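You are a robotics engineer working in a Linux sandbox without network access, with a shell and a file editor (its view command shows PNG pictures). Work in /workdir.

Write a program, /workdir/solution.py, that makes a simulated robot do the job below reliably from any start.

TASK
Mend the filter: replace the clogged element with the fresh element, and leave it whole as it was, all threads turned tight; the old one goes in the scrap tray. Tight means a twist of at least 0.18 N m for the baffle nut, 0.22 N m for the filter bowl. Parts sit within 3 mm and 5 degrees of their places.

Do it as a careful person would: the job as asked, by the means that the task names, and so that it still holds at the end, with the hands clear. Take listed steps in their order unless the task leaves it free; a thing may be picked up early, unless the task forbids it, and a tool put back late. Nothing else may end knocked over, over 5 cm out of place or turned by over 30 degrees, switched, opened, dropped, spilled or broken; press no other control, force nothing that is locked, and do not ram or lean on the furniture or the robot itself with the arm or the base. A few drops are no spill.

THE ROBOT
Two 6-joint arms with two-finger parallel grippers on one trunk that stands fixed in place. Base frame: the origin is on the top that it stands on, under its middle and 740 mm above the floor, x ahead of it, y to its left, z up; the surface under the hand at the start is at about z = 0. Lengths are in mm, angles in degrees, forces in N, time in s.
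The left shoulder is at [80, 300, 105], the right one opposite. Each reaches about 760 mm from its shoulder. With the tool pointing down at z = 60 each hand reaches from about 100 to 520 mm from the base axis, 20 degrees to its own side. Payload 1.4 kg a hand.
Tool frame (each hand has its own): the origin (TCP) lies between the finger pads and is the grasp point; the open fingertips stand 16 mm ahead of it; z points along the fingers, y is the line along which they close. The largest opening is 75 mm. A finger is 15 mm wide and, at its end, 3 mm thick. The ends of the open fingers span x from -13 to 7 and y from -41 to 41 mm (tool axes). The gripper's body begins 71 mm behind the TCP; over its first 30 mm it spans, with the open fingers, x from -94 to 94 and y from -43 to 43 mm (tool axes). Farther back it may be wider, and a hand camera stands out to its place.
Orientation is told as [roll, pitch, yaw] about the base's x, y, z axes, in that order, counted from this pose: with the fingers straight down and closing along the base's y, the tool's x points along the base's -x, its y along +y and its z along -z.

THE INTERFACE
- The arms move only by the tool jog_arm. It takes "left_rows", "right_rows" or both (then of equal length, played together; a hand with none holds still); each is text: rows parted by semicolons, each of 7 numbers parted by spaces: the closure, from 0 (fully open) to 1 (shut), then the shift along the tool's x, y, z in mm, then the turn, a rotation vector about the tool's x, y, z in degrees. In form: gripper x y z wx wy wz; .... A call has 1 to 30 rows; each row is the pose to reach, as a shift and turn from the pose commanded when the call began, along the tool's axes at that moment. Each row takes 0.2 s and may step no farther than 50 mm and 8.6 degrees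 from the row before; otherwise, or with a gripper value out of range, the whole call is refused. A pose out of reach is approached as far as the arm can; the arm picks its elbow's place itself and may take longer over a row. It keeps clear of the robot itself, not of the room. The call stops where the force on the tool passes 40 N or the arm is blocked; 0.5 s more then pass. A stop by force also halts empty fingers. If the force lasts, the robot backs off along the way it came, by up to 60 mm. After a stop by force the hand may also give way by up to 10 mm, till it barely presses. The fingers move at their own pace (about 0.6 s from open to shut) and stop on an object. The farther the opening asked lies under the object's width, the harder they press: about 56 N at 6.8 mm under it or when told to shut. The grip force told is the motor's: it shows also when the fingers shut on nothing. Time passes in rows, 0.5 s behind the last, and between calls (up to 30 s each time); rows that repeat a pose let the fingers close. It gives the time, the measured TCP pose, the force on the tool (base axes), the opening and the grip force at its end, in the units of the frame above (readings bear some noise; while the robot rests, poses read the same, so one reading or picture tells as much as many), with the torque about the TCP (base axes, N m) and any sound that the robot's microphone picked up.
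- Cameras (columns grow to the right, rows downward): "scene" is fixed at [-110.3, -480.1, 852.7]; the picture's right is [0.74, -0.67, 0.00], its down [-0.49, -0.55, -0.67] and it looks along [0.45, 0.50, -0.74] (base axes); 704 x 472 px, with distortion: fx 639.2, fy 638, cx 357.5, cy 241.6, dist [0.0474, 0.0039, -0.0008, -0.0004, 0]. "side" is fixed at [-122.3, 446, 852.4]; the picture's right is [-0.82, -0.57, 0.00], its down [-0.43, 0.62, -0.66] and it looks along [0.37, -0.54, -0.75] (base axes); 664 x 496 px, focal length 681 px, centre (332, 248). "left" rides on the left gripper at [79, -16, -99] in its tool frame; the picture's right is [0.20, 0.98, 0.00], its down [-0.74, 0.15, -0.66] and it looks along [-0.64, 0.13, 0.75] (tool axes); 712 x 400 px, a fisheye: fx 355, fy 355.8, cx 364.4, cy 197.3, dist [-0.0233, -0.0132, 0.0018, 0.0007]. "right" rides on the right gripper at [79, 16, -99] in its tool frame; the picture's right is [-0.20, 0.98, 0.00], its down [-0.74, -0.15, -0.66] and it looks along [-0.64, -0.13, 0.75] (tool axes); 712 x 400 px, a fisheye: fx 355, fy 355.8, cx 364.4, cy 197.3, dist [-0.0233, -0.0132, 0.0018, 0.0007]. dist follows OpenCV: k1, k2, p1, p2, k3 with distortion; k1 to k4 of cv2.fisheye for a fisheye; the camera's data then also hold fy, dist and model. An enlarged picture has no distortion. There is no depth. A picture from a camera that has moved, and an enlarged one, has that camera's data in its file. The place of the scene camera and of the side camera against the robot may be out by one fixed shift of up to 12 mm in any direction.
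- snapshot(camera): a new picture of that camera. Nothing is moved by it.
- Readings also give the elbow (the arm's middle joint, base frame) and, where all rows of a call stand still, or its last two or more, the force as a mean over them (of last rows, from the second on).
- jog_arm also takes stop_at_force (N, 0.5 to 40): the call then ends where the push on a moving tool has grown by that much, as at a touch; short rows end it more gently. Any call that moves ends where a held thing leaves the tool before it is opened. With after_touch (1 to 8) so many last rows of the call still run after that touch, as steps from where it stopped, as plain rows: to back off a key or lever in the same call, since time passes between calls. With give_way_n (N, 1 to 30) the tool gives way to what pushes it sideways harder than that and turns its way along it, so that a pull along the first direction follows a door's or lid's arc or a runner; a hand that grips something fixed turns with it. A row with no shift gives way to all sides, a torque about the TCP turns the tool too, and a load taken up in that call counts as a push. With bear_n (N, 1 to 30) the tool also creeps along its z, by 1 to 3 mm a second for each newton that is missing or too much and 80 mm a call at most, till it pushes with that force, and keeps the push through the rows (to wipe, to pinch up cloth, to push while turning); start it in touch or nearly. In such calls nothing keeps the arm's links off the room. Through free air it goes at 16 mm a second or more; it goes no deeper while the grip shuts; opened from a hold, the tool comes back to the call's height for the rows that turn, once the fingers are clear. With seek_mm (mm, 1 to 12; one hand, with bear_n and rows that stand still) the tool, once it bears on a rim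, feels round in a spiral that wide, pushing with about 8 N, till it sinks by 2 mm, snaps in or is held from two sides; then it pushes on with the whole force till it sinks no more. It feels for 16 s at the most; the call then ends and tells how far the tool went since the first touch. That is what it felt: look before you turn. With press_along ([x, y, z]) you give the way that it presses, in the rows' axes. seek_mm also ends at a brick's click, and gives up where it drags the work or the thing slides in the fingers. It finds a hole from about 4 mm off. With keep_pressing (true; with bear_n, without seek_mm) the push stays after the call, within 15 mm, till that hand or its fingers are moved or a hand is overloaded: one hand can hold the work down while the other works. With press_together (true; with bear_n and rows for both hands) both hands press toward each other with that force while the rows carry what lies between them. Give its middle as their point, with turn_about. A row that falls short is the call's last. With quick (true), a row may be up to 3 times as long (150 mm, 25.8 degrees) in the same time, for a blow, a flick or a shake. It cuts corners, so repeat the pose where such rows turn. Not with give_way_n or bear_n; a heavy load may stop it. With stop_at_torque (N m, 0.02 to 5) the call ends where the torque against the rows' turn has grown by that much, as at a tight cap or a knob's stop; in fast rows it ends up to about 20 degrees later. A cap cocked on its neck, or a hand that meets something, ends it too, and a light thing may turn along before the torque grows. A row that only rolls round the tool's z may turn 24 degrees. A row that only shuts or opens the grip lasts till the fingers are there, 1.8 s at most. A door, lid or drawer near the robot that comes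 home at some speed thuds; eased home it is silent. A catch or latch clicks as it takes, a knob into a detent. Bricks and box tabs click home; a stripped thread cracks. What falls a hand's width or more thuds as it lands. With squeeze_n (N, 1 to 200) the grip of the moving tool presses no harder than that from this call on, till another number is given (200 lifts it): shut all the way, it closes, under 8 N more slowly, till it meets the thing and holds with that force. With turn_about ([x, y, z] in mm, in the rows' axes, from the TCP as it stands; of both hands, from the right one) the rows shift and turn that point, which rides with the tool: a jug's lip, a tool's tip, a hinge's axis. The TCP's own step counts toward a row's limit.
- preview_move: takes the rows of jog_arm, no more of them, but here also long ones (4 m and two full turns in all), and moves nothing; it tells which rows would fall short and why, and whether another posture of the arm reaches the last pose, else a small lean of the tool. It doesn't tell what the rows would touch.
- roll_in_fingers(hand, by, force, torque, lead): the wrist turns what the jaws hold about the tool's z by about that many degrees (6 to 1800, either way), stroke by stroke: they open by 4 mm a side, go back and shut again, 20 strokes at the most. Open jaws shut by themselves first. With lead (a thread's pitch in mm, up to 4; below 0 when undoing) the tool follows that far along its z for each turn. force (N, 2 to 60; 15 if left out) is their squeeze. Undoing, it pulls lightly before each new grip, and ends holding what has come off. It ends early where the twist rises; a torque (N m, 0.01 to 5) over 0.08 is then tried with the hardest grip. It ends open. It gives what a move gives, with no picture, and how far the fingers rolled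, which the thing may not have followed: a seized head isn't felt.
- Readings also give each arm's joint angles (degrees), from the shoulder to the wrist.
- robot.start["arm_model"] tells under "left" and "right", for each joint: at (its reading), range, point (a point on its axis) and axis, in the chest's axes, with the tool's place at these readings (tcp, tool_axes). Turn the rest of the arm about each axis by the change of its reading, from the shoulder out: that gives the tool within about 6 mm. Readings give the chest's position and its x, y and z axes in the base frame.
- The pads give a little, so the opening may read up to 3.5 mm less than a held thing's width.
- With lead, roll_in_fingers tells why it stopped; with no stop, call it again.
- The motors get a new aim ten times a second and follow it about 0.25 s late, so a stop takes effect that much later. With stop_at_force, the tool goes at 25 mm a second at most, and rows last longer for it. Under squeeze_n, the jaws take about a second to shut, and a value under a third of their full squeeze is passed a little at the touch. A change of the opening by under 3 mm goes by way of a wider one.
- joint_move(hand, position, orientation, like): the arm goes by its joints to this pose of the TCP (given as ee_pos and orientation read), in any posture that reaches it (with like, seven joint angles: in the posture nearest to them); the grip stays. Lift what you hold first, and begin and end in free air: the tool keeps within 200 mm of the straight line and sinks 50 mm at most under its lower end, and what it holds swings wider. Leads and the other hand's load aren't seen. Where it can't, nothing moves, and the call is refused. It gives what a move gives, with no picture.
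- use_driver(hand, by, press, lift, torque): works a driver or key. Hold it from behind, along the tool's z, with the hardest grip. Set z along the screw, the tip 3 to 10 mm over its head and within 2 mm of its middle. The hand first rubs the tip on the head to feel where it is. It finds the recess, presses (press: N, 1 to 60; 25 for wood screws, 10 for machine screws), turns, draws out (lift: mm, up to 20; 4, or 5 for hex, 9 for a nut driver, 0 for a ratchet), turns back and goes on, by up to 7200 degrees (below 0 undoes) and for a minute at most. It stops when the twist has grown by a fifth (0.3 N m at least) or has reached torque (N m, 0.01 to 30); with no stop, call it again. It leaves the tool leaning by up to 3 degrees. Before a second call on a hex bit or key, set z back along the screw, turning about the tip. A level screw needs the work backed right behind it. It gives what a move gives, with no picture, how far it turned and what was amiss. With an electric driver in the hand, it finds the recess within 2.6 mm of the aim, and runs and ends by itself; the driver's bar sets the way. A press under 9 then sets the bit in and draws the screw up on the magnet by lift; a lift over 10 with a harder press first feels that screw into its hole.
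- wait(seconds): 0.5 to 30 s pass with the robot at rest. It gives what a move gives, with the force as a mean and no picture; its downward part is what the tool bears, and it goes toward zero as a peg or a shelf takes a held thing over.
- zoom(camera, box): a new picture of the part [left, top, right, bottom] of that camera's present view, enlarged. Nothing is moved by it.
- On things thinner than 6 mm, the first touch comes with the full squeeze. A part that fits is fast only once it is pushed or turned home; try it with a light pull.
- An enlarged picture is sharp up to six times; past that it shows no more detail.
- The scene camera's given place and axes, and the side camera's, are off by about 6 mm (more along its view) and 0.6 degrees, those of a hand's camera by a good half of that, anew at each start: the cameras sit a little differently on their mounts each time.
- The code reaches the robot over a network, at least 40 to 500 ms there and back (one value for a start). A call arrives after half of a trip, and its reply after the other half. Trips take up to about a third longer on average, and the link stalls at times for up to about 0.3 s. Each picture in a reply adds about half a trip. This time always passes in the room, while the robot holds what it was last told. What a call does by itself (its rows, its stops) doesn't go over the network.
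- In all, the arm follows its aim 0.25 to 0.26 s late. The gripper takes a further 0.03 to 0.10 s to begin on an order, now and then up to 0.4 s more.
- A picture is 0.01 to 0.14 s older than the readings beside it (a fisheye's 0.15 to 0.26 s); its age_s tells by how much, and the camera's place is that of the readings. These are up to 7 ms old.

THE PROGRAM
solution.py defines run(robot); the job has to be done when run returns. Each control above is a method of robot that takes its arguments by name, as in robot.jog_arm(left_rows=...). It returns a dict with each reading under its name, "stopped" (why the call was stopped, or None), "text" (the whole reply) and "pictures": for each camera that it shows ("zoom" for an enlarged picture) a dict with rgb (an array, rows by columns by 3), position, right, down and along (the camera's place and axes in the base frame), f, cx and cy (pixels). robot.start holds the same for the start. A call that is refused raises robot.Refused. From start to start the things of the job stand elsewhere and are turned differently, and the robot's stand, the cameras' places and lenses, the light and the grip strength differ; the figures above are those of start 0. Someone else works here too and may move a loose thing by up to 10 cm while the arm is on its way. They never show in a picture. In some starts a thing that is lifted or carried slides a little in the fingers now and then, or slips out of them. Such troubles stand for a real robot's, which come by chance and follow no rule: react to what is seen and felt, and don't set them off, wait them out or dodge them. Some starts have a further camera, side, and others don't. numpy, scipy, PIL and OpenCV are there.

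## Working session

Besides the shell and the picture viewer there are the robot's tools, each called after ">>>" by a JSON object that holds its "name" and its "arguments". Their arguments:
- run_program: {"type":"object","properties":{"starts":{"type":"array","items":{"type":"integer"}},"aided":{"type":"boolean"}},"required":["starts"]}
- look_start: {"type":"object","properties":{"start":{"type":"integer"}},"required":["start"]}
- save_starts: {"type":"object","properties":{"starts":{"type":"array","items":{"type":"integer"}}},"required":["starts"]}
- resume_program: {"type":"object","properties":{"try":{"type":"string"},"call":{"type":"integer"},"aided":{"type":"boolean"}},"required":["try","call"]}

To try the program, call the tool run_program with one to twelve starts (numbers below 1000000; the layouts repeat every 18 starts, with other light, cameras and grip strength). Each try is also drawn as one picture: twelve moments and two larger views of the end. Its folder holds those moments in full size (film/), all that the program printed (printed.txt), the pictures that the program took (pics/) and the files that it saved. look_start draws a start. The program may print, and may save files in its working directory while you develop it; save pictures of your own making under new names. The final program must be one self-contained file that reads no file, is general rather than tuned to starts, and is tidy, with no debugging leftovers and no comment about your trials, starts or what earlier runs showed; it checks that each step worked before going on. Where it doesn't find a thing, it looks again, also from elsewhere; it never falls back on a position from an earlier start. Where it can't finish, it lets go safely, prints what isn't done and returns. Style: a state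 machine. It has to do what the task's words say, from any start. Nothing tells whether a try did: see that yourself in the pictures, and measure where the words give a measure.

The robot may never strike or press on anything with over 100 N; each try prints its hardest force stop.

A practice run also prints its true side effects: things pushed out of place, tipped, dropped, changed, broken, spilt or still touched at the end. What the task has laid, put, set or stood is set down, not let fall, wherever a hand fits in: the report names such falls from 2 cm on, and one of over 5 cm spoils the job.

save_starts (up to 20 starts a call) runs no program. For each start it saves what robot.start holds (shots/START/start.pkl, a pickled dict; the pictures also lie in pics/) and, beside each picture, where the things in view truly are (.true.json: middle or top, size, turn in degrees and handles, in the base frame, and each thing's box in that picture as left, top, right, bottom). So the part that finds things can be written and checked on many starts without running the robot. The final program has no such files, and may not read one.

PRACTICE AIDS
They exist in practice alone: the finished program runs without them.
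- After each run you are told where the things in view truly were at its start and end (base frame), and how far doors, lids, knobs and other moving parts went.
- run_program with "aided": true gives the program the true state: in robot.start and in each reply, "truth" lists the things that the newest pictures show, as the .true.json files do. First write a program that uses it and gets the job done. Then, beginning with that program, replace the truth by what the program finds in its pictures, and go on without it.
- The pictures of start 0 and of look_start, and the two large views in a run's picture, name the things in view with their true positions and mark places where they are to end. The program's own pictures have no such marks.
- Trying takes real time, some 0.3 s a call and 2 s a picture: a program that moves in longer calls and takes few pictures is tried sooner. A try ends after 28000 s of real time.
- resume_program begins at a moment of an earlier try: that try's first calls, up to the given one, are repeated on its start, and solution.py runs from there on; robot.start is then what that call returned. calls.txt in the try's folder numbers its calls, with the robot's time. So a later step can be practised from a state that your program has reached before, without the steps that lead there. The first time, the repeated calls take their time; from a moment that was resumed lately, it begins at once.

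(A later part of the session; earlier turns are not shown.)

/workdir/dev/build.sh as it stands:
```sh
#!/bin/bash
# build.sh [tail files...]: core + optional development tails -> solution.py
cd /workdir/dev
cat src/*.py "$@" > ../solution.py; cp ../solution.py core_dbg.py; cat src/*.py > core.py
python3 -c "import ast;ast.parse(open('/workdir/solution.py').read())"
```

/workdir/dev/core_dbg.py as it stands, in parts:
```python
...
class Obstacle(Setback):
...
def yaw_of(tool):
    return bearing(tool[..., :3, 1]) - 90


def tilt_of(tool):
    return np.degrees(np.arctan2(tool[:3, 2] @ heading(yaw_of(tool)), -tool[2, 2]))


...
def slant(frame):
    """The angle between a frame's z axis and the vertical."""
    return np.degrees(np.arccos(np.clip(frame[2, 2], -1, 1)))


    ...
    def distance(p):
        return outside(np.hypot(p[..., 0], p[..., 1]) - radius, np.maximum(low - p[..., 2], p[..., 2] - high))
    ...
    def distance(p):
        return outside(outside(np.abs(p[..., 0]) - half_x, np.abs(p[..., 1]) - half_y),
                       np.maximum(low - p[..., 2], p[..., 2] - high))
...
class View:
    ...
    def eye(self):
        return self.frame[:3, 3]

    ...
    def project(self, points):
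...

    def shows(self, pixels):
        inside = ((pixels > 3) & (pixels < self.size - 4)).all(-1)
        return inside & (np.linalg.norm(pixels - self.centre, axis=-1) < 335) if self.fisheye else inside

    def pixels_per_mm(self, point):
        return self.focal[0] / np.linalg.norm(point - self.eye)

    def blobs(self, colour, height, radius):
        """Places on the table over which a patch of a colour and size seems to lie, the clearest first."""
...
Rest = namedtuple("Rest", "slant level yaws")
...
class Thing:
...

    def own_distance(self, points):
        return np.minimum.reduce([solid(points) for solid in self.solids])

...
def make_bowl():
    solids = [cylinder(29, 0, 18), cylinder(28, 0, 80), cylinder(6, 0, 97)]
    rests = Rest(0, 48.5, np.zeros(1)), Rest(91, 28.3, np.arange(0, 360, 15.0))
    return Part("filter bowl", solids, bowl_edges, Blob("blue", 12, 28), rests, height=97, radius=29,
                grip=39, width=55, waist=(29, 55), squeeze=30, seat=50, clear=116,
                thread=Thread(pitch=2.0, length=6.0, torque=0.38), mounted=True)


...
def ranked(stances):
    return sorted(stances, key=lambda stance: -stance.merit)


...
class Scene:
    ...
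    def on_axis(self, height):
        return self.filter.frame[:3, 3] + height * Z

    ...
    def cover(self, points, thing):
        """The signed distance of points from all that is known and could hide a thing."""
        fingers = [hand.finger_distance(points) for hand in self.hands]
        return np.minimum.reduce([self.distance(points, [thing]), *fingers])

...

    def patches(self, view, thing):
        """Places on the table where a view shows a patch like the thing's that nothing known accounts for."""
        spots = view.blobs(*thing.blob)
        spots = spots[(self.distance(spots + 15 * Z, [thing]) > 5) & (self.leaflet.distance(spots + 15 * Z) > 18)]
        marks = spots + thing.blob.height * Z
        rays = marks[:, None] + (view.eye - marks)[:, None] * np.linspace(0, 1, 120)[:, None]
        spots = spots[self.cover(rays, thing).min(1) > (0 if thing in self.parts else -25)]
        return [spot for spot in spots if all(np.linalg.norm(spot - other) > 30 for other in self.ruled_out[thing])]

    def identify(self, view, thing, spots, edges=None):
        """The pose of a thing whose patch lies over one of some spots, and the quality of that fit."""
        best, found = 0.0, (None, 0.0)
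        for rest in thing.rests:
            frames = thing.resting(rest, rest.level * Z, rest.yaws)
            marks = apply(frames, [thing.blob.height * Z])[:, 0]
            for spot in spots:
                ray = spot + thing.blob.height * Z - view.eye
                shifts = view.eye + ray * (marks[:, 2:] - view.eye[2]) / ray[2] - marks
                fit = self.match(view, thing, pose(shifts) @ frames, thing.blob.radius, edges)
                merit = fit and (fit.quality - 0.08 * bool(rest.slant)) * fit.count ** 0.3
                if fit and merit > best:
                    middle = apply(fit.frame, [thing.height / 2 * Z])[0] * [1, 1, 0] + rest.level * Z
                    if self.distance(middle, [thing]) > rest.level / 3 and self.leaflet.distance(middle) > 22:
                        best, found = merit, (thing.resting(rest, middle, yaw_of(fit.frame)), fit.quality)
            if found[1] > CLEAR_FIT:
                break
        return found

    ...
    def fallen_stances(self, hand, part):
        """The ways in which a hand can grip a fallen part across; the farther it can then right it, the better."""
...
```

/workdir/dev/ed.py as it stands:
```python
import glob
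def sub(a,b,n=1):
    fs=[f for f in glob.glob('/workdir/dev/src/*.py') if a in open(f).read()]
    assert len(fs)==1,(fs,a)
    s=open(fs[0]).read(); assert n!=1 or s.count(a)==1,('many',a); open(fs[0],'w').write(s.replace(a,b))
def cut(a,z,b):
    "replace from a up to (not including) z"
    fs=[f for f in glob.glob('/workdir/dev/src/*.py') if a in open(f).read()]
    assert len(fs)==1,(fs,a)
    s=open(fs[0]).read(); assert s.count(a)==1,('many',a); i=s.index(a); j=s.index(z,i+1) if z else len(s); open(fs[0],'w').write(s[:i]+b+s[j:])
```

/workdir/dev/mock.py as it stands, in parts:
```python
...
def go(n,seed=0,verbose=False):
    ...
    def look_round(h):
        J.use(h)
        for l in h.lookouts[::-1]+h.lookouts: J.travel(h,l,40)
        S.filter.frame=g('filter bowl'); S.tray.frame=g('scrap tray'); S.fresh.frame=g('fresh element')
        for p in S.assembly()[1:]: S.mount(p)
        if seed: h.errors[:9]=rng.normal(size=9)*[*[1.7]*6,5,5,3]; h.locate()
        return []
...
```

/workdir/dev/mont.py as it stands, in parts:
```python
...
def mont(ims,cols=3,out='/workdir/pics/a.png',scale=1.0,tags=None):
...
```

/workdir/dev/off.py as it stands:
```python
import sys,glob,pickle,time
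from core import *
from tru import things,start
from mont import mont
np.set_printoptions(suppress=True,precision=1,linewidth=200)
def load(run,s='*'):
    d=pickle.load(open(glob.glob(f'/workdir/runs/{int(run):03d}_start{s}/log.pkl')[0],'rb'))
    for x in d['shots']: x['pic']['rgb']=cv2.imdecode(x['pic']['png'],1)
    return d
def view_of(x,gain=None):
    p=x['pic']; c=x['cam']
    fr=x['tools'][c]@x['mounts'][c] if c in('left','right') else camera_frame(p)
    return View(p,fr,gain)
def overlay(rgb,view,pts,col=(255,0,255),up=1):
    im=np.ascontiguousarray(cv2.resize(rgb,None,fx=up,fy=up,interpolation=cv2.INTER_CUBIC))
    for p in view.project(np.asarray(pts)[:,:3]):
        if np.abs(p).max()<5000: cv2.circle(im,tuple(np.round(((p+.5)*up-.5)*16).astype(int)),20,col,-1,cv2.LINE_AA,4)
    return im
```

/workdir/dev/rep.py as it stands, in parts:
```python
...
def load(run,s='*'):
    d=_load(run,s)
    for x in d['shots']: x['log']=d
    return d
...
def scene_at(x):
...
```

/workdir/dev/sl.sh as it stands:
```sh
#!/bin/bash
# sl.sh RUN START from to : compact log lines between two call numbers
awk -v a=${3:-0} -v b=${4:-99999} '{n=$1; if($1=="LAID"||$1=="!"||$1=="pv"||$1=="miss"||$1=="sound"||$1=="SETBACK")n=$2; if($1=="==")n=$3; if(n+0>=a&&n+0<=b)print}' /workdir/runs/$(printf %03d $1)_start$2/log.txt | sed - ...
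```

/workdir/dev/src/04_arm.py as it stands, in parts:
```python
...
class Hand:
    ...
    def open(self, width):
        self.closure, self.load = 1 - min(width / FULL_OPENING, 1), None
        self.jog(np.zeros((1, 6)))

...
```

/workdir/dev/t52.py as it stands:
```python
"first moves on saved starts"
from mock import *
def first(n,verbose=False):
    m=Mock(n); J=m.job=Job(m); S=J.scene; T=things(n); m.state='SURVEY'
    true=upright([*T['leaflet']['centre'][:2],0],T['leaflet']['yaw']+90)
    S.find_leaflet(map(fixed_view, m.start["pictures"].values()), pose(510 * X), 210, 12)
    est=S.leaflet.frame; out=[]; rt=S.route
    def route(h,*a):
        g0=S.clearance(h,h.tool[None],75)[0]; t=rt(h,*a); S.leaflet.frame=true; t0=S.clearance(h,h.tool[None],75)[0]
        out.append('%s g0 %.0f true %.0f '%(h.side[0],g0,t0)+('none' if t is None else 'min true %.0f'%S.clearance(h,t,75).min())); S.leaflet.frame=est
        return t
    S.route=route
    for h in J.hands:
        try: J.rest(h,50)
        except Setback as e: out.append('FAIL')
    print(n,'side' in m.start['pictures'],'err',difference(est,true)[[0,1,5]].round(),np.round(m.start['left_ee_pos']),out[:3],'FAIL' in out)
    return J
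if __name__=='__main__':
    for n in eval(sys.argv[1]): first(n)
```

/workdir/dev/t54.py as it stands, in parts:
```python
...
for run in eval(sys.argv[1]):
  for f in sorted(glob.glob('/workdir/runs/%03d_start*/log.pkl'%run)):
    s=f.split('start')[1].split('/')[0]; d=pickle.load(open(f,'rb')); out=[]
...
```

```bash
cd /workdir/dev; export OMP_NUM_THREADS=1; cp -r src src_041
cat > t55.py <<'E'
"mock with noisy estimates"
import mock,io,contextlib
from mock import *
T0=mock.things
def noisy(n,seed):
    rng=np.random.default_rng([n,seed]); T=T0(n); shift=np.r_[rng.normal(size=2)*8,0]
    for k,t in T.items(): t['centre']=np.array(t['centre'])+shift+np.r_[rng.normal(size=2)*(8 if k=='leaflet' else 3),0]
    T['leaflet']['yaw']+=rng.normal()*2; return T
for seed in eval(sys.argv[2]):
    for n in eval(sys.argv[1]):
        mock.things=lambda n:noisy(n,seed); b=io.StringIO()
        try:
            with contextlib.redirect_stdout(b): go(n,seed*100+n)
        except Exception as e:
            import traceback; b.write('CRASH '+traceback.format_exc()[-400:])
        t=b.getvalue(); L=t.strip().split('\n')
        print(seed,n,'ok' if len(L)==2 and 'mended' in t else 'ODD '+' || '.join(dict.fromkeys(l[:200] for l in L)),L[-1].split('calls')[-1][:60] if 'calls' in L[-1] else '',flush=True)
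E
sed -i 's/rng.normal(size=9)\*\[\*\[1.7\]\*6,5,5,3\]/rng.normal(size=9)*[*[2.0]*6,7,7,4]/' mock.py
timeout 570 python3 t55.py 'range(18)' 'range(1,6)' > m0.txt; grep -c ok m0.txt; grep ODD m0.txt | cut -c1-600
```

```text
68
```

```bash
cd /workdir/dev; wc -l m0.txt; grep -c " ok" m0.txt; grep ODD m0.txt | cut -c1-400; tail -3 m0.txt; diff -r src src_041 && echo same; md5sum ../solution.py; tail -2 ../solution.py | cut -c1-100
```

```text
68 m0.txt
68
4 11 ok  265 pv 59 t 657 cpu 9 [(14, 'FIT_BOWL', 'r'), (14, 'FIT_FRE
4 12 ok  260 pv 60 t 655 cpu 9 [(11, 'SCRAP_CLOGGED', 'l'), (13, 'FI
4 13 ok  259 pv 56 t 645 cpu 8 [(11, 'REMOVE_BOWL', 'r'), (14, 'FIT_
same
60f9fa70e2c56e92db3a7fc9a1b6650a  ../solution.py
    except Exception: say(traceback.format_exc()); _print('CRASH')
    finally: say('END',spy.n,spy.last['clock'],time.ctime(spy.t0),time.ctime()); spy.save()
```

>>> {"name": "run_program", "arguments": {"starts": [236,243,247,248,249,250,251,252,253,254,255,256], "aided": true}}

```text
start 236: the program ran to its end; ended at 726 s after 426 calls; force stops 0; side effects: none; picture: runs/043_start236/film.png
truly, at the start (base frame, mm): fresh element middle [59.0, -68.0, 20.0], turned 98.0 degrees; baffle nut middle [180.0, -10.0, 99.0], turned -90.0 degrees; filter bowl middle [180.0, -10.0, 99.0], turned -90.0 degrees; clogged element middle [180.0, -10.0, 70.0], turned -90.0 degrees; scrap tray top [190.0, 210.0, 4.0], turned -90.0 degrees; scrap tray middle [190.0, 210.0, 13.0], turned -90.0 degrees; leaflet middle [391.0, 44.0, 133.0], turned -85.0 degrees
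truly, at the end (base frame, mm): fresh element middle [180.0, -10.0, 70.0], turned 35.0 degrees; baffle nut middle [180.0, -10.0, 99.0], turned 18.0 degrees; filter bowl middle [180.0, -10.0, 99.0], turned 4.0 degrees; clogged element middle [193.0, 210.0, 24.0], turned -37.0 degrees; scrap tray top [190.0, 210.0, 4.0], turned -90.0 degrees; scrap tray middle [190.0, 210.0, 13.0], turned -90.0 degrees; leaflet middle [390.0, 44.0, 133.0], turned -85.0 degrees
The filter is mended.

start 243: the program ran to its end; ended at 814 s after 427 calls; force stops 0; side effects: none; picture: runs/043_start243/film.png
truly, at the start (base frame, mm): fresh element middle [265.0, -134.0, 20.0], turned -141.0 degrees; baffle nut middle [280.0, -10.0, 99.0], turned -90.0 degrees; filter bowl middle [280.0, -10.0, 99.0], turned -90.0 degrees; clogged element middle [280.0, -10.0, 70.0], turned -90.0 degrees; scrap tray top [290.0, 210.0, 4.0], turned -90.0 degrees; scrap tray middle [290.0, 210.0, 13.0], turned -90.0 degrees; leaflet middle [500.0, -35.0, 133.0], turned -89.0 degrees
truly, at the end (base frame, mm): fresh element middle [279.0, -10.0, 70.0], turned -111.0 degrees; baffle nut middle [280.0, -10.0, 99.0], turned -1.0 degrees; filter bowl middle [280.0, -10.0, 99.0], turned 0.0 degrees; clogged element middle [293.0, 210.0, 24.0], turned -57.0 degrees; scrap tray top [290.0, 210.0, 4.0], turned -90.0 degrees; scrap tray middle [290.0, 210.0, 13.0], turned -90.0 degrees
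The filter is mended.

start 247: the program ran to its end; ended at 724 s after 412 calls; force stops 0; side effects: none; picture: runs/043_start247/film.png
truly, at the start (base frame, mm): fresh element middle [163.0, -80.0, 20.0], turned 19.0 degrees; baffle nut middle [280.0, -110.0, 99.0], turned -90.0 degrees; filter bowl middle [280.0, -110.0, 99.0], turned -90.0 degrees; clogged element middle [280.0, -110.0, 70.0], turned -90.0 degrees; scrap tray top [290.0, 110.0, 4.0], turned -90.0 degrees; scrap tray middle [290.0, 110.0, 13.0], turned -90.0 degrees; leaflet middle [626.0, -180.0, 133.0], turned -84.0 degrees
truly, at the end (base frame, mm): fresh element middle [280.0, -110.0, 70.0], turned -4.0 degrees; baffle nut middle [280.0, -110.0, 99.0], turned -10.0 degrees; filter bowl middle [280.0, -110.0, 99.0], turned 55.0 degrees; clogged element middle [292.0, 113.0, 24.0], turned -71.0 degrees; scrap tray top [290.0, 110.0, 4.0], turned -90.0 degrees; scrap tray middle [290.0, 110.0, 13.0], turned -90.0 degrees
The filter is mended.

start 248: the program ran to its end; ended at 729 s after 407 calls; force stops 0; side effects: none; picture: runs/043_start248/film.png
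truly, at the start (base frame, mm): fresh element middle [355.0, 11.0, 20.0], turned -61.0 degrees; baffle nut middle [280.0, -60.0, 99.0], turned -90.0 degrees; filter bowl middle [280.0, -60.0, 99.0], turned -90.0 degrees; clogged element middle [280.0, -60.0, 70.0], turned -90.0 degrees; scrap tray top [290.0, 160.0, 4.0], turned -90.0 degrees; scrap tray middle [290.0, 160.0, 13.0], turned -90.0 degrees; leaflet middle [536.0, -121.0, 133.0], turned -90.0 degrees
truly, at the end (base frame, mm): fresh element middle [281.0, -60.0, 70.0], turned -39.0 degrees; baffle nut middle [280.0, -60.0, 99.0], turned -2.0 degrees; filter bowl middle [280.0, -60.0, 99.0], turned 51.0 degrees; clogged element middle [291.0, 161.0, 24.0], turned -62.0 degrees; scrap tray top [290.0, 160.0, 4.0], turned -90.0 degrees; scrap tray middle [290.0, 160.0, 13.0], turned -90.0 degrees
The filter is mended.

start 249: the program ran to its end; ended at 879 s after 423 calls; force stops 0; side effects: none; picture: runs/043_start249/film.png
truly, at the start (base frame, mm): fresh element middle [224.0, -187.0, 20.0], turned -71.0 degrees; baffle nut middle [230.0, -60.0, 99.0], turned -90.0 degrees; filter bowl middle [230.0, -60.0, 99.0], turned -90.0 degrees; clogged element middle [230.0, -60.0, 70.0], turned -90.0 degrees; scrap tray top [240.0, 160.0, 4.0], turned -90.0 degrees; leaflet middle [490.0, -196.0, 133.0], turned -96.0 degrees; scrap tray middle [240.0, 160.0, 13.0], turned -90.0 degrees
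truly, at the end (base frame, mm): fresh element middle [229.0, -60.0, 70.0], turned -39.0 degrees; baffle nut middle [230.0, -60.0, 99.0], turned -8.0 degrees; filter bowl middle [230.0, -60.0, 99.0], turned 15.0 degrees; clogged element middle [245.0, 156.0, 24.0], turned -65.0 degrees; scrap tray top [240.0, 160.0, 4.0], turned -90.0 degrees; scrap tray middle [240.0, 160.0, 13.0], turned -90.0 degrees; leaflet middle [490.0, -196.0, 133.0], turned -96.0 degrees
The filter is mended.

start 250: the program ran to its end; ended at 711 s after 411 calls; force stops 0; side effects: none; picture: runs/043_start250/film.png
truly, at the start (base frame, mm): fresh element middle [397.0, -87.0, 20.0], turned -129.0 degrees; baffle nut middle [280.0, -110.0, 99.0], turned -90.0 degrees; filter bowl middle [280.0, -110.0, 99.0], turned -90.0 degrees; clogged element middle [280.0, -110.0, 70.0], turned -90.0 degrees; scrap tray top [290.0, 110.0, 4.0], turned -90.0 degrees; scrap tray middle [290.0, 110.0, 13.0], turned -90.0 degrees; leaflet middle [591.0, -10.0, 133.0], turned -107.0 degrees
truly, at the end (base frame, mm): fresh element middle [280.0, -110.0, 70.0], turned -121.0 degrees; baffle nut middle [280.0, -110.0, 99.0], turned -8.0 degrees; filter bowl middle [280.0, -110.0, 99.0], turned 50.0 degrees; clogged element middle [294.0, 113.0, 24.0], turned -72.0 degrees; scrap tray top [290.0, 110.0, 4.0], turned -90.0 degrees; scrap tray middle [290.0, 110.0, 13.0], turned -90.0 degrees
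The filter is mended.

start 251: the program ran to its end; ended at 520 s after 301 calls; force stops 0; side effects: none; picture: runs/043_start251/film.png
truly, at the start (base frame, mm): fresh element middle [137.0, -254.0, 20.0], turned -75.0 degrees; baffle nut middle [280.0, -60.0, 99.0], turned -90.0 degrees; filter bowl middle [280.0, -60.0, 99.0], turned -90.0 degrees; clogged element middle [280.0, -60.0, 70.0], turned -90.0 degrees; scrap tray top [290.0, 160.0, 4.0], turned -90.0 degrees; scrap tray middle [290.0, 160.0, 13.0], turned -90.0 degrees; leaflet middle [606.0, -99.0, 133.0], turned -96.0 degrees
truly, at the end (base frame, mm): fresh element middle [137.0, -254.0, 20.0], turned -75.0 degrees; baffle nut middle [280.0, -60.0, 99.0], turned -90.0 degrees; filter bowl middle [478.0, -155.0, 39.0], turned 172.0 degrees; clogged element middle [280.0, -60.0, 70.0], turned -90.0 degrees; scrap tray top [290.0, 160.0, 4.0], turned -90.0 degrees; scrap tray middle [290.0, 160.0, 13.0], turned -90.0 degrees
Setback in 'take the filter bowl off': the filter bowl has slipped out of the fingers
Setback in 'take the filter bowl off': the filter bowl is not to be seen
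Setback in 'take the filter bowl off': the filter bowl is not to be seen
Setback in 'take the filter bowl off': the filter bowl is not to be seen
Setback in 'take the filter bowl off': the filter bowl is not to be seen
Setback in 'take the filter bowl off': the filter bowl is not to be seen
Setback in 'take the filter bowl off': the filter bowl is not to be seen
Setback in 'take the filter bowl off': the filter bowl is not to be seen
Not done: take the filter bowl off; take the baffle nut off; put the clogged element in the scrap tray; put the fresh element in; screw the baffle nut on tight; screw the filter bowl on tight; see that the clogged element is still in the scrap tray

start 252: the program ran to its end; ended at 738 s after 412 calls; force stops 0; side effects: none; picture: runs/043_start252/film.png
truly, at the start (base frame, mm): fresh element middle [205.0, 34.0, 20.0], turned 14.0 degrees; baffle nut middle [280.0, -60.0, 99.0], turned -90.0 degrees; filter bowl middle [280.0, -60.0, 99.0], turned -90.0 degrees; clogged element middle [280.0, -60.0, 70.0], turned -90.0 degrees; scrap tray top [290.0, 160.0, 4.0], turned -90.0 degrees; leaflet middle [521.0, -170.0, 133.0], turned -87.0 degrees; scrap tray middle [290.0, 160.0, 13.0], turned -90.0 degrees
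truly, at the end (base frame, mm): fresh element middle [280.0, -61.0, 70.0], turned -55.0 degrees; baffle nut middle [280.0, -60.0, 99.0], turned -16.0 degrees; filter bowl middle [280.0, -60.0, 99.0], turned 0.0 degrees; clogged element middle [297.0, 160.0, 24.0], turned -63.0 degrees; scrap tray top [290.0, 160.0, 4.0], turned -90.0 degrees; scrap tray middle [290.0, 160.0, 13.0], turned -90.0 degrees; leaflet middle [521.0, -170.0, 133.0], turned -87.0 degrees
The filter is mended.

start 253: the program ran to its end; ended at 778 s after 407 calls; force stops 0; side effects: none; picture: runs/043_start253/film.png
truly, at the start (base frame, mm): fresh element middle [399.0, -196.0, 20.0], turned -103.0 degrees; baffle nut middle [280.0, -110.0, 99.0], turned -90.0 degrees; filter bowl middle [280.0, -110.0, 99.0], turned -90.0 degrees; clogged element middle [280.0, -110.0, 70.0], turned -90.0 degrees; scrap tray top [290.0, 110.0, 4.0], turned -90.0 degrees; scrap tray middle [290.0, 110.0, 13.0], turned -90.0 degrees; leaflet middle [621.0, -136.0, 133.0], turned -86.0 degrees
truly, at the end (base frame, mm): fresh element middle [280.0, -110.0, 70.0], turned -78.0 degrees; baffle nut middle [280.0, -110.0, 99.0], turned -7.0 degrees; filter bowl middle [280.0, -110.0, 99.0], turned 39.0 degrees; clogged element middle [291.0, 112.0, 24.0], turned -70.0 degrees; scrap tray top [290.0, 110.0, 4.0], turned -90.0 degrees; scrap tray middle [290.0, 110.0, 13.0], turned -90.0 degrees
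The filter is mended.

start 254: the program ran to its end; ended at 758 s after 419 calls; force stops 0; side effects: none; picture: runs/043_start254/film.png
truly, at the start (base frame, mm): fresh element middle [59.0, -68.0, 20.0], turned 98.0 degrees; baffle nut middle [180.0, -10.0, 99.0], turned -90.0 degrees; filter bowl middle [180.0, -10.0, 99.0], turned -90.0 degrees; clogged element middle [180.0, -10.0, 70.0], turned -90.0 degrees; scrap tray top [190.0, 210.0, 4.0], turned -90.0 degrees; scrap tray middle [190.0, 210.0, 13.0], turned -90.0 degrees; leaflet middle [391.0, 44.0, 133.0], turned -85.0 degrees
truly, at the end (base frame, mm): fresh element middle [180.0, -10.0, 70.0], turned 35.0 degrees; baffle nut middle [180.0, -10.0, 99.0], turned 18.0 degrees; filter bowl middle [180.0, -10.0, 99.0], turned 63.0 degrees; clogged element middle [192.0, 210.0, 24.0], turned -36.0 degrees; scrap tray top [190.0, 210.0, 4.0], turned -90.0 degrees; scrap tray middle [190.0, 210.0, 13.0], turned -90.0 degrees; leaflet middle [389.0, 45.0, 133.0], turned -85.0 degrees
The filter is mended.

start 255: the program ran to its end; ended at 763 s after 429 calls; force stops 0; side effects: none; picture: runs/043_start255/film.png
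truly, at the start (base frame, mm): fresh element middle [197.0, -160.0, 20.0], turned -177.0 degrees; baffle nut middle [280.0, -10.0, 99.0], turned -90.0 degrees; filter bowl middle [280.0, -10.0, 99.0], turned -90.0 degrees; clogged element middle [280.0, -10.0, 70.0], turned -90.0 degrees; scrap tray top [290.0, 210.0, 4.0], turned -90.0 degrees; scrap tray middle [290.0, 210.0, 13.0], turned -90.0 degrees; leaflet middle [478.0, 9.0, 133.0], turned -91.0 degrees
truly, at the end (base frame, mm): fresh element middle [279.0, -10.0, 70.0], turned -159.0 degrees; baffle nut middle [280.0, -10.0, 99.0], turned 4.0 degrees; filter bowl middle [280.0, -10.0, 99.0], turned 39.0 degrees; clogged element middle [292.0, 212.0, 24.0], turned -57.0 degrees; scrap tray top [290.0, 210.0, 4.0], turned -90.0 degrees; scrap tray middle [290.0, 210.0, 13.0], turned -90.0 degrees
The filter is mended.

start 256: the program ran to its end; ended at 696 s after 415 calls; force stops 0; side effects: none; picture: runs/043_start256/film.png
truly, at the start (base frame, mm): fresh element middle [274.0, -221.0, 20.0], turned 144.0 degrees; baffle nut middle [230.0, -110.0, 99.0], turned -90.0 degrees; filter bowl middle [230.0, -110.0, 99.0], turned -90.0 degrees; clogged element middle [230.0, -110.0, 70.0], turned -90.0 degrees; scrap tray top [240.0, 110.0, 4.0], turned -90.0 degrees; leaflet middle [510.0, -205.0, 133.0], turned -104.0 degrees; scrap tray middle [240.0, 110.0, 13.0], turned -90.0 degrees
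truly, at the end (base frame, mm): fresh element middle [230.0, -110.0, 70.0], turned 123.0 degrees; baffle nut middle [230.0, -110.0, 99.0], turned 0.0 degrees; filter bowl middle [230.0, -110.0, 99.0], turned 75.0 degrees; clogged element middle [241.0, 111.0, 24.0], turned -73.0 degrees; scrap tray top [240.0, 110.0, 4.0], turned -90.0 degrees; scrap tray middle [240.0, 110.0, 13.0], turned -90.0 degrees; leaflet middle [510.0, -205.0, 133.0], turned -104.0 degrees
The filter is mended.
```

```bash
cd /workdir/dev; export OMP_NUM_THREADS=1; timeout 560 python3 t52.py 'list(range(36))' | sed -E "s/\[[0-9. ]+\] \[/[/; s/ +/ /g" | cut -c1-120
```

```text
0 True err [ 1. -3. 7.] ['r g0 43 true 34 min true 45', 'l g0 99 true 99 min true 48'] False
1 True err [-3. 6. 1.] ['r g0 90 true 90 min true 48', 'l g0 96 true 96 min true 48'] False
2 True err [ 11. -15. 5.] ['r g0 49 true 65 min true 49', 'l g0 -14 true -25 min true -24'] False
3 True err [ 8. -23. 1.] ['r g0 13 true 31 min true 31', 'l g0 36 true 13 min true 20'] False
4 True err [12. 3. -1.] ['r g0 23 true 15 min true 27', 'l g0 98 true 98 min true 48'] False
5 True err [ 3. -12. -0.] ['r g0 95 true 95 min true 48', 'l g0 98 true 98 min true 49'] False
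6 True err [-1. -7. -3.] ['r g0 94 true 94 min true 47', 'l g0 60 true 56 min true 48'] False
7 True err [-8. 4. 1.] ['r g0 51 true 56 min true 47', 'l g0 100 true 100 min true 48'] False
8 True err [306. 296. 130.] ['r g0 92 true 92 min true 50', 'l g0 56 true 58 min true 49'] False
9 True err [-2. 6. -1.] ['r g0 21 true 25 min true 41', 'l g0 50 true 57 min true 48'] False
10 True err [396. 297. 118.] ['r g0 36 true 29 min true 29', 'l g0 7 true 14 min true 14'] False
11 True err [ 7. 17. -0.] ['r g0 69 true 65 min true 46', 'l g0 97 true 97 min true 49'] False
12 True err [ 6. -3. -1.] ['r g0 21 true 19 min true 31', 'l g0 97 true 97 min true 49'] False
13 True err [-8. 7. -1.] ['r g0 96 true 96 min true 49', 'l g0 97 true 97 min true 48'] False
14 True err [22. -9. 0.] ['r g0 60 true 41 min true 50', 'l g0 100 true 100 min true 49'] False
15 True err [396. 296. 115.] ['r g0 14 true 8 min true 21', 'l g0 98 true 98 min true 49'] False
16 True err [15. -4. -3.] ['r g0 44 true 41 min true 50', 'l g0 102 true 102 min true 49'] False
17 True err [24. -2. 1.] ['r g0 93 true 81 min true 46', 'l g0 100 true 100 min true 48'] False
18 True err [ 1. -3. -3.] ['r g0 31 true 34 min true 45', 'l g0 100 true 100 min true 49'] False
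19 True err [-3. 6. 1.] ['r g0 90 true 90 min true 47', 'l g0 96 true 96 min true 48'] False
20 True err [11. -1. -0.] ['r g0 63 true 65 min true 50', 'l g0 -23 true -23 min true -23'] False
21 True err [394. 296. 114.] ['r g0 36 true 31 min true 31', 'l g0 13 true 13 min true 21'] False
22 True err [ 12. -11. -1.] ['r g0 27 true 15 min true 27', 'l g0 98 true 98 min true 48'] False
23 True err [-9. 2. -0.] ['r g0 94 true 94 min true 47', 'l g0 98 true 98 min true 48'] False
24 True err [ 11. -22. 2.] ['r g0 97 true 97 min true 50', 'l g0 67 true 56 min true 49'] False
25 True err [398. 296. 112.] ['r g0 61 true 56 min true 50', 'l g0 101 true 101 min true 49'] False
26 True err [-7. 5. 2.] ['r g0 91 true 91 min true 49', 'l g0 46 true 58 min true 48'] False
27 True err [10. -8. -1.] ['r g0 32 true 25 min true 35', 'l g0 65 true 57 min true 48'] False
28 True err [396. 297. 118.] ['r g0 36 true 29 min true 29', 'l g0 7 true 14 min true 14'] False
29 True err [-5. 3. -0.] ['r g0 61 true 65 min true 49', 'l g0 97 true 97 min true 49'] False
30 True err [ 6. -3. -1.] ['r g0 21 true 19 min true 31', 'l g0 97 true 97 min true 49'] False
31 True err [ 4. -7. -1.] ['r g0 95 true 95 min true 47', 'l g0 96 true 96 min true 48'] False
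32 True err [397. 296. 104.] ['r g0 49 true 40 min true 48', 'l g0 100 true 100 min true 49'] False
33 True err [-4. 9. 0.] ['r g0 4 true 8 min true 22', 'l g0 98 true 98 min true 49'] False
34 True err [ 3. -4. 2.] ['r g0 42 true 42 min true 47', 'l g0 101 true 101 min true 48'] False
35 True err [ 0. -2. 6.] ['r g0 94 true 81 min true 47', 'l g0 101 true 101 min true 48'] False
```

```bash
cd /workdir/dev; n=$(grep -m1 SETBACK ../runs/043_start251/log.txt | awk '{print $2}'); ./sl.sh 43 251 $((n-14)) $((n+42)) 170; grep -E "^[0-9]+ " ../runs/043_start251/calls.txt | sed -n "$((n-8)),$((n+1))p" | cut -c1-100
```

```text
96 186s comes_up bowl False R[1.5 1. 95.7] y135 l0 w54.6 F[1 1 0] Mz-0.05
99 190s correct True R[-2. -2.6 94.1] y-39 l0 w75.1 F[0 1 0] Mz-0.02 d [0.3 -0.6 -0.1 0. -0.3 0.1] q0.83 n69
101 194s grip bowl R[-0.4 0. 95.7] y-40 l0 w54.0 F[0 0 -1] Mz-0.04 hold [-0.3 -0.1 39.9] 0 0
103 199s comes_up bowl True R[1.3 -0.4 104.2] y135 l1 w54.0 F[0 -1 -1] Mz0.00
104 202s lift bowl R[0.1 -0.7 158.8] y136 l2 w54.0 F[-1 -1 -2] Mz0.01
105 202s gauge bowl True R[0.1 -0.7 158.8] y136 l2 w54.0 F[-1 -1 -2] Mz0.01 hold [0.2 -0.1 39. ] 0 0 q0.90 n128 me [-0. -1.3 168.3] t2 true [-4. 0. 166.] t2
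 ! 108 stopped in row 14 (right hand): the held thing left the tool
 sound 108 ['heard: thud']
 miss 108 approach [-32.1 58.9 88.9 -0.5 -5.8 42.6] ['heard', 'stopped in row 14 (right hand)']
108 207s approach !
SETBACK 108 the filter bowl has slipped out of the fingers
110 211s lift R[48.9 -117.4 206.8] y53 l13 w74.7 F[1 0 0] Mz0.03
113 215s spot bowl False me None true [198. -95. 39.] t136
116 219s spot bowl False me None true [198. -95. 39.] t136
119 223s spot bowl False me None true [198. -95. 39.] t136
124 233s spot bowl False me None true [198. -95. 39.] t136
127 237s spot bowl False me None true [198. -95. 39.] t136
130 240s spot bowl False me None true [198. -95. 39.] t136
133 245s spot bowl False me None true [198. -95. 39.] t136
134 245s spot bowl False q0.34 n45 me None true [198. -95. 39.] t136
137 254s spot bowl False me None true [198. -95. 39.] t136
137 254s find bowl !
140 259s spot bowl False me None true [198. -95. 39.] t136
143 262s spot bowl False me None true [198. -95. 39.] t136
146 266s spot bowl False me None true [198. -95. 39.] t136
100 191.8 s jog_arm
101 193.8 s jog_arm
102 197.3 s jog_arm
103 199.2 s jog_arm
104 201.5 s jog_arm
105 201.8 s zoom
106 202.8 s preview_move
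107 203.2 s preview_move
108 207.0 s jog_arm
109 208.9 s jog_arm
```

View /workdir/runs/043_start251/film.png

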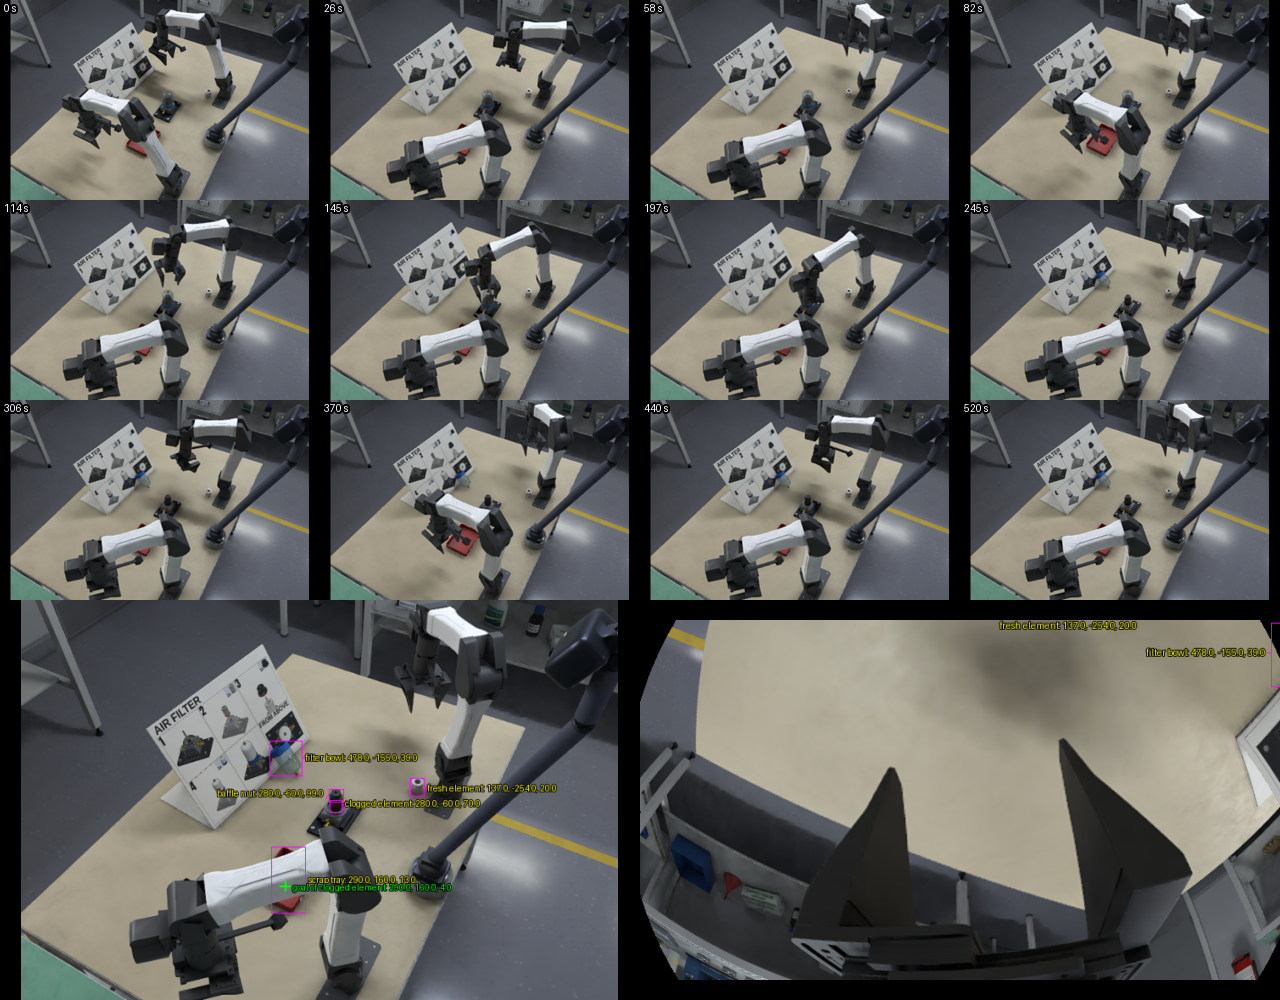

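```bash
cd /workdir/dev; export OMP_NUM_THREADS=1; cat > t56.py <<'E'
from rep import *
d=load(43,251); ims=[];tags=[]
for x in d['shots']:
    if 108<x['n']<140:
        S,h,v=scene_at(x); p=S.on_axis(0)+[198,-95,39]; px=v.project(p[None])[0]; r=int(90*v.pixels_per_mm(p))
        print(x['n'],x['cam'],px.round(),v.shows(px),r, x['truth']['filter bowl'] if x['n']==113 else '')
        if v.shows(px):
            im=cv2.getRectSubPix(x['pic']['rgb'],(2*r,2*r),tuple(map(float,px))); ims.append(cv2.resize(im,(330,330),interpolation=cv2.INTER_CUBIC)); tags.append('%d %s'%(x['n'],x['cam']))
mont(ims,cols=4,tags=tags)
E
python3 t56.py
```

```text
113 right [156. 222.] True 87 {'name': 'filter bowl', 'centre': [478.0, -155.0, 39.0], 'size': [59.0, 59.0, 97.0], 'yaw': 172.0, 'tilt': 136, 'foot_top_z': [-17.0, 94.0]}
116 right [294. 294.] True 82 
119 right [472. 287.] True 82 
124 left [486. 362.] True 53 
127 left [284. 371.] True 52 
130 left [ 66. 268.] True 55 
133 scene [316. 196.] True 38 
134 side [216. 351.] True 49 
137 right [373. 444.] True 253 
```

View /workdir/pics/a.png

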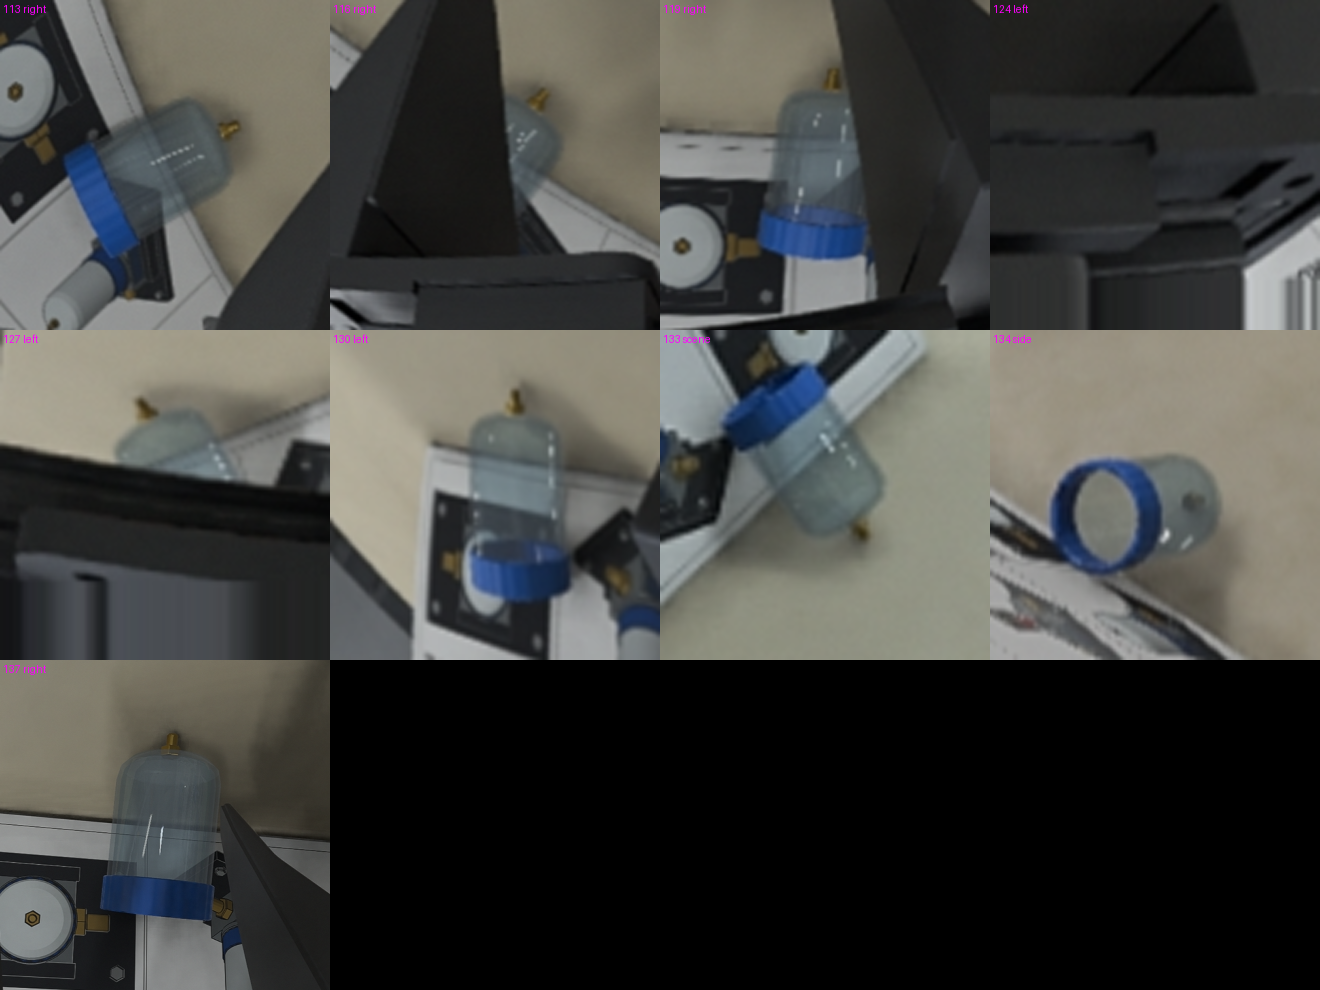

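```bash
cd /workdir/dev; export OMP_NUM_THREADS=1; python3 - <<'E'
from ed import *
sub('''    rests = Rest(0, 48.5, np.zeros(1)), Rest(91, 28.3, np.arange(0, 360, 15.0))
''','''    fallen = (91, 28.3), (106, 33.5), (121, 37.0), (136, 39.0)  # lying, or propped up against something
    rests = Rest(0, 48.5, np.zeros(1)), *(Rest(*rest, np.arange(0, 360, 15.0)) for rest in fallen)
''')
cut('''    def patches(self, view, thing):''','''    def identify(''','''    def patches(self, view, thing):
        """Places on the table where a view shows a patch like the thing's that nothing known accounts for."""
        spots = view.blobs(*thing.blob)
        free = np.zeros(len(spots), bool)
        for rest in thing.rests:
            marks = view.at_height(spots + thing.blob.height * Z, max(thing.mark_height(rest), 15))
            rays = marks[:, None] + (view.eye - marks)[:, None] * np.linspace(0, 1, 120)[:, None]
            free |= ((self.distance(marks, [thing]) > 5) & (self.leaflet.distance(marks) > 18)
                     & (self.cover(rays, thing).min(1) > (0 if thing in self.parts else -25)))
        return [spot for spot in spots[free] if all(np.linalg.norm(spot - other) > 30 for other in self.ruled_out[thing])]

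''')
sub('''    def shows(self, pixels):''','''    def at_height(self, points, height):
        """Where the rays through points meet a level plane."""
        rays = points - self.eye
        return self.eye + rays * (height - self.eye[2]) / rays[..., 2:]

    def shows(self, pixels):''')
sub('''    def own_distance(self, points):''','''    def mark_height(self, rest):
        """The height of its patch of colour when it rests in some way."""
        return rest.level + (self.blob.height - self.height / 2) * np.cos(np.radians(rest.slant))

    def own_distance(self, points):''')
sub('''                ray = spot + thing.blob.height * Z - view.eye
                shifts = view.eye + ray * (marks[:, 2:] - view.eye[2]) / ray[2] - marks
''','''                shifts = view.at_height(spot + thing.blob.height * Z, thing.mark_height(rest)) - marks
''')
E
./build.sh trace.py; cat > t57.py <<'E'
from rep import *
d=load(43,251)
for x in d['shots']:
    if 108<x['n']<140:
        S,h,v=scene_at(x); S.bowl.mounted=False; t=time.time(); P=S.patches(v,S.bowl); f,q=S.identify(v,S.bowl,P[:4]); S.bowl.frame=f
        print(x['n'],x['cam'],len(P),'q%.2f'%q,None if f is None else (S.bowl.middle-S.on_axis(0),slant(f).round(),yaw_of(f).round()),'%.1fs'%(time.time()-t))
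        if f is not None and q>.6:
            st=ranked(s for h in S.hands for s in S.fallen_stances(h,S.bowl)); print('   ',[(s.hand.side[0],round(s.merit),round(tilt_of(s.hold)),round(tilt_of(s.frame@s.hold))) for s in st[:5]])
E
python3 t57.py; head -c 1500 t42.py; echo; head -c 600 t43.py
```

```text
113 right 1 q0.60 (array([195.8, -99.1,  39. ]), np.float64(136.0), np.float64(-186.0)) 4.7s
    [('r', -4, -94, 42), ('r', -6, -101, 35), ('r', -8, -108, 28), ('r', -10, -115, 21), ('r', -12, -122, 14)]
116 right 0 q0.00 None 0.0s
119 right 0 q0.00 None 0.0s
124 left 0 q0.00 None 0.0s
127 left 0 q0.00 None 0.0s
130 left 1 q0.68 (array([194.5, -77.6,  39. ]), np.float64(136.0), np.float64(-187.0)) 4.8s
    [('r', -4, -94, 42), ('r', -6, -101, 35), ('r', -8, -108, 28), ('r', -10, -115, 21), ('r', -12, -122, 14)]
133 scene 0 q0.00 None 0.0s
134 side 1 q0.74 (array([205.4, -95.4,  39. ]), np.float64(136.0), np.float64(-185.0)) 6.5s
    [('r', -4, -94, 42), ('r', -6, -101, 35), ('r', -8, -108, 28), ('r', -10, -115, 21), ('r', -13, -122, 14)]
137 right 1 q0.61 (array([200.7, -94.9,  39. ]), np.float64(136.0), np.float64(-187.0)) 4.7s
    [('r', -4, -94, 42), ('r', -6, -101, 35), ('r', -8, -108, 28), ('r', -10, -115, 21), ('r', -12, -122, 14)]
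"""benchmark identify on /tmp/fallen.pkl"""
from rep import *
import pickle,rep
core.fit_edges=rep._fe
D=pickle.load(open('/tmp/fallen.pkl','rb')); res=[]; half=int(sys.argv[2]) if len(sys.argv)>2 else None
for i,(run,s,x,name,c,tilt) in enumerate(D):
    if half is not None and i%2!=half: continue
    rep.gain_of=lambda x,h:x['gain']
    S,h,v=scene_at(x); th=next(p for p in S.parts if p.name==name); th.frame=None; t=time.time()
    P=S.patches(v,th); fr,q=S.identify(v,th,P[:4]); e=None if fr is None else np.linalg.norm((apply(fr,[th.height/2*Z])[0]-c)[:2])
    near=min([np.linalg.norm((p-c)[:2]) for p in P[:4]],default=999)
    res.append((i,run,s,x['n'],name,bool(v.fisheye),round(np.linalg.norm(v.eye-c)),round(near),q,e,None if fr is None else slant(fr),tilt,time.time()-t))
pickle.dump(res,open('/tmp/r_%s_%s.pkl'%(sys.argv[1],half),'wb'))

import pickle,sys,glob
R=[sorted(sum([pickle.load(open(f,'rb')) for f in glob.glob('/tmp/r_%s_*.pkl'%k)],[])) for k in sys.argv[1:]]
ok=lambda r:r[8]>.7 and r[9]<25 and abs(r[10]-r[11])<30
for rs in zip(*R):
    if not all(map(ok,rs)): print(*rs[0][:8],'|',' | '.join('%s q%.2f e%s t%s'%('ok ' if ok(r) else 'BAD' if r[8]>.7 else '-  ',r[8],r[9] and round(r[9]),r[10] is not None and round(r[10])) for r in rs))
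for k,r in zip(sys.argv[1:],R): print(k,sum(map(ok,r)),'of',len(r),'wrong',sum(x[8]>.7 and not ok(x) for x in r),'close ok',sum(ok(x) for x in r if not x[5]),'of',sum(not x[5] for x in r),
```

```bash
cd /workdir/dev; export OMP_NUM_THREADS=1; ls -la /tmp/fallen.pkl /tmp/r_*.pkl 2>&1 | tail -5; grep -l "fallen.pkl" *.py; cat > t58.py <<'E'
"false bowls: wide views in which the bowl is on the filter or known elsewhere, searched as if lost"
from rep import *
import rep
core.fit_edges=rep._fe; n=0; hits=[]; t0=time.time(); np_=0
for run in eval(sys.argv[1]):
  for f in sorted(glob.glob('/workdir/runs/%03d_start*/log.pkl'%run)):
    s=f.split('start')[1].split('/')[0]; d=pickle.load(open(f,'rb'))
    if len(d['shots'])<30: continue
    late=d['shots'][25]['frames']
    for x in d['shots'][:25]:
        if x['pic'].get('model')!='fisheye' or x['frames'].get('filter') is None: continue
        x['pic']['rgb']=cv2.imdecode(x['pic']['png'],1); x['frames']=dict(x['frames'],leaflet=late['leaflet']); S,h,v=scene_at(x); S.bowl.frame=None; n+=1
        P=[p for p in S.patches(v,S.bowl) if S.leaflet.distance(p+15*Z)<40]; np_+=len(P)
        if P:
            fr,q=S.identify(v,S.bowl,P[:4]); print(run,s,x['n'],len(P),'q%.2f'%q,flush=True)
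print(n,'views',np_,'patches',time.time()-t0)
E
timeout 550 python3 t58.py '[41,43]' | tail -30
```

```text
-rw-r--r-- 1 agent agent 4013 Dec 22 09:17 /tmp/r_d_1.pkl
-rw-r--r-- 1 agent agent 3755 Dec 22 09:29 /tmp/r_e_0.pkl
-rw-r--r-- 1 agent agent 3967 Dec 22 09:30 /tmp/r_e_1.pkl
-rw-r--r-- 1 agent agent 3755 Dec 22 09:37 /tmp/r_f_0.pkl
-rw-r--r-- 1 agent agent 3967 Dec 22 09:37 /tmp/r_f_1.pkl
t41.py
t42.py
t44.py
t45.py
t46.py
43 251 113 1 q0.60
43 256 53 1 q0.00
118 views 2 patches 13.651745557785034
```

```bash
cd /workdir/dev; export OMP_NUM_THREADS=1; ls /tmp/fallen.pkl && (timeout 570 python3 t42.py g 0; python3 t43.py f g 2>&1 | tail -1 >/dev/null; echo done0)
```

```text
ls: cannot access '/tmp/fallen.pkl': No such file or directory
```

```bash
cd /workdir/dev; export OMP_NUM_THREADS=1; timeout 570 python3 t42.py g 1; python3 t43.py f g | awk -F'|' 'NF<3 || substr($2,1,5)!=substr($3,1,5)' | cut -c1-150
```

```text
f 65 of 88 wrong 4 close ok 29 of 36 time 669 max 17Traceback (most recent call last):
  File "/workdir/dev/t42.py", line 5, in <module>
    D=pickle.load(open('/tmp/fallen.pkl','rb')); res=[]; half=int(sys.argv[2]) if len(sys.argv)>2 else None
                  ~~~~^^^^^^^^^^^^^^^^^^^^^^^^
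FileNotFoundError: [Errno 2] No such file or directory: '/tmp/fallen.pkl'
Traceback (most recent call last):
  File "/workdir/dev/t43.py", line 6, in <module>
    for k,r in zip(sys.argv[1:],R): print(k,sum(map(ok,r)),'of',len(r),'wrong',sum(x[8]>.7 and not ok(x) for x in r),'close ok',sum(ok(x) for x in r if not x[5]),'of',sum(not x[5] for x in r),'time %.0f max %.0f'%(sum(x[-1] for x in r),max(x[-1] for x in r)))
                                                                                                                                                                                                                                            ~~~^^^^^^^^^^^^^^^^^^
ValueError: max() iterable argument is empty
```

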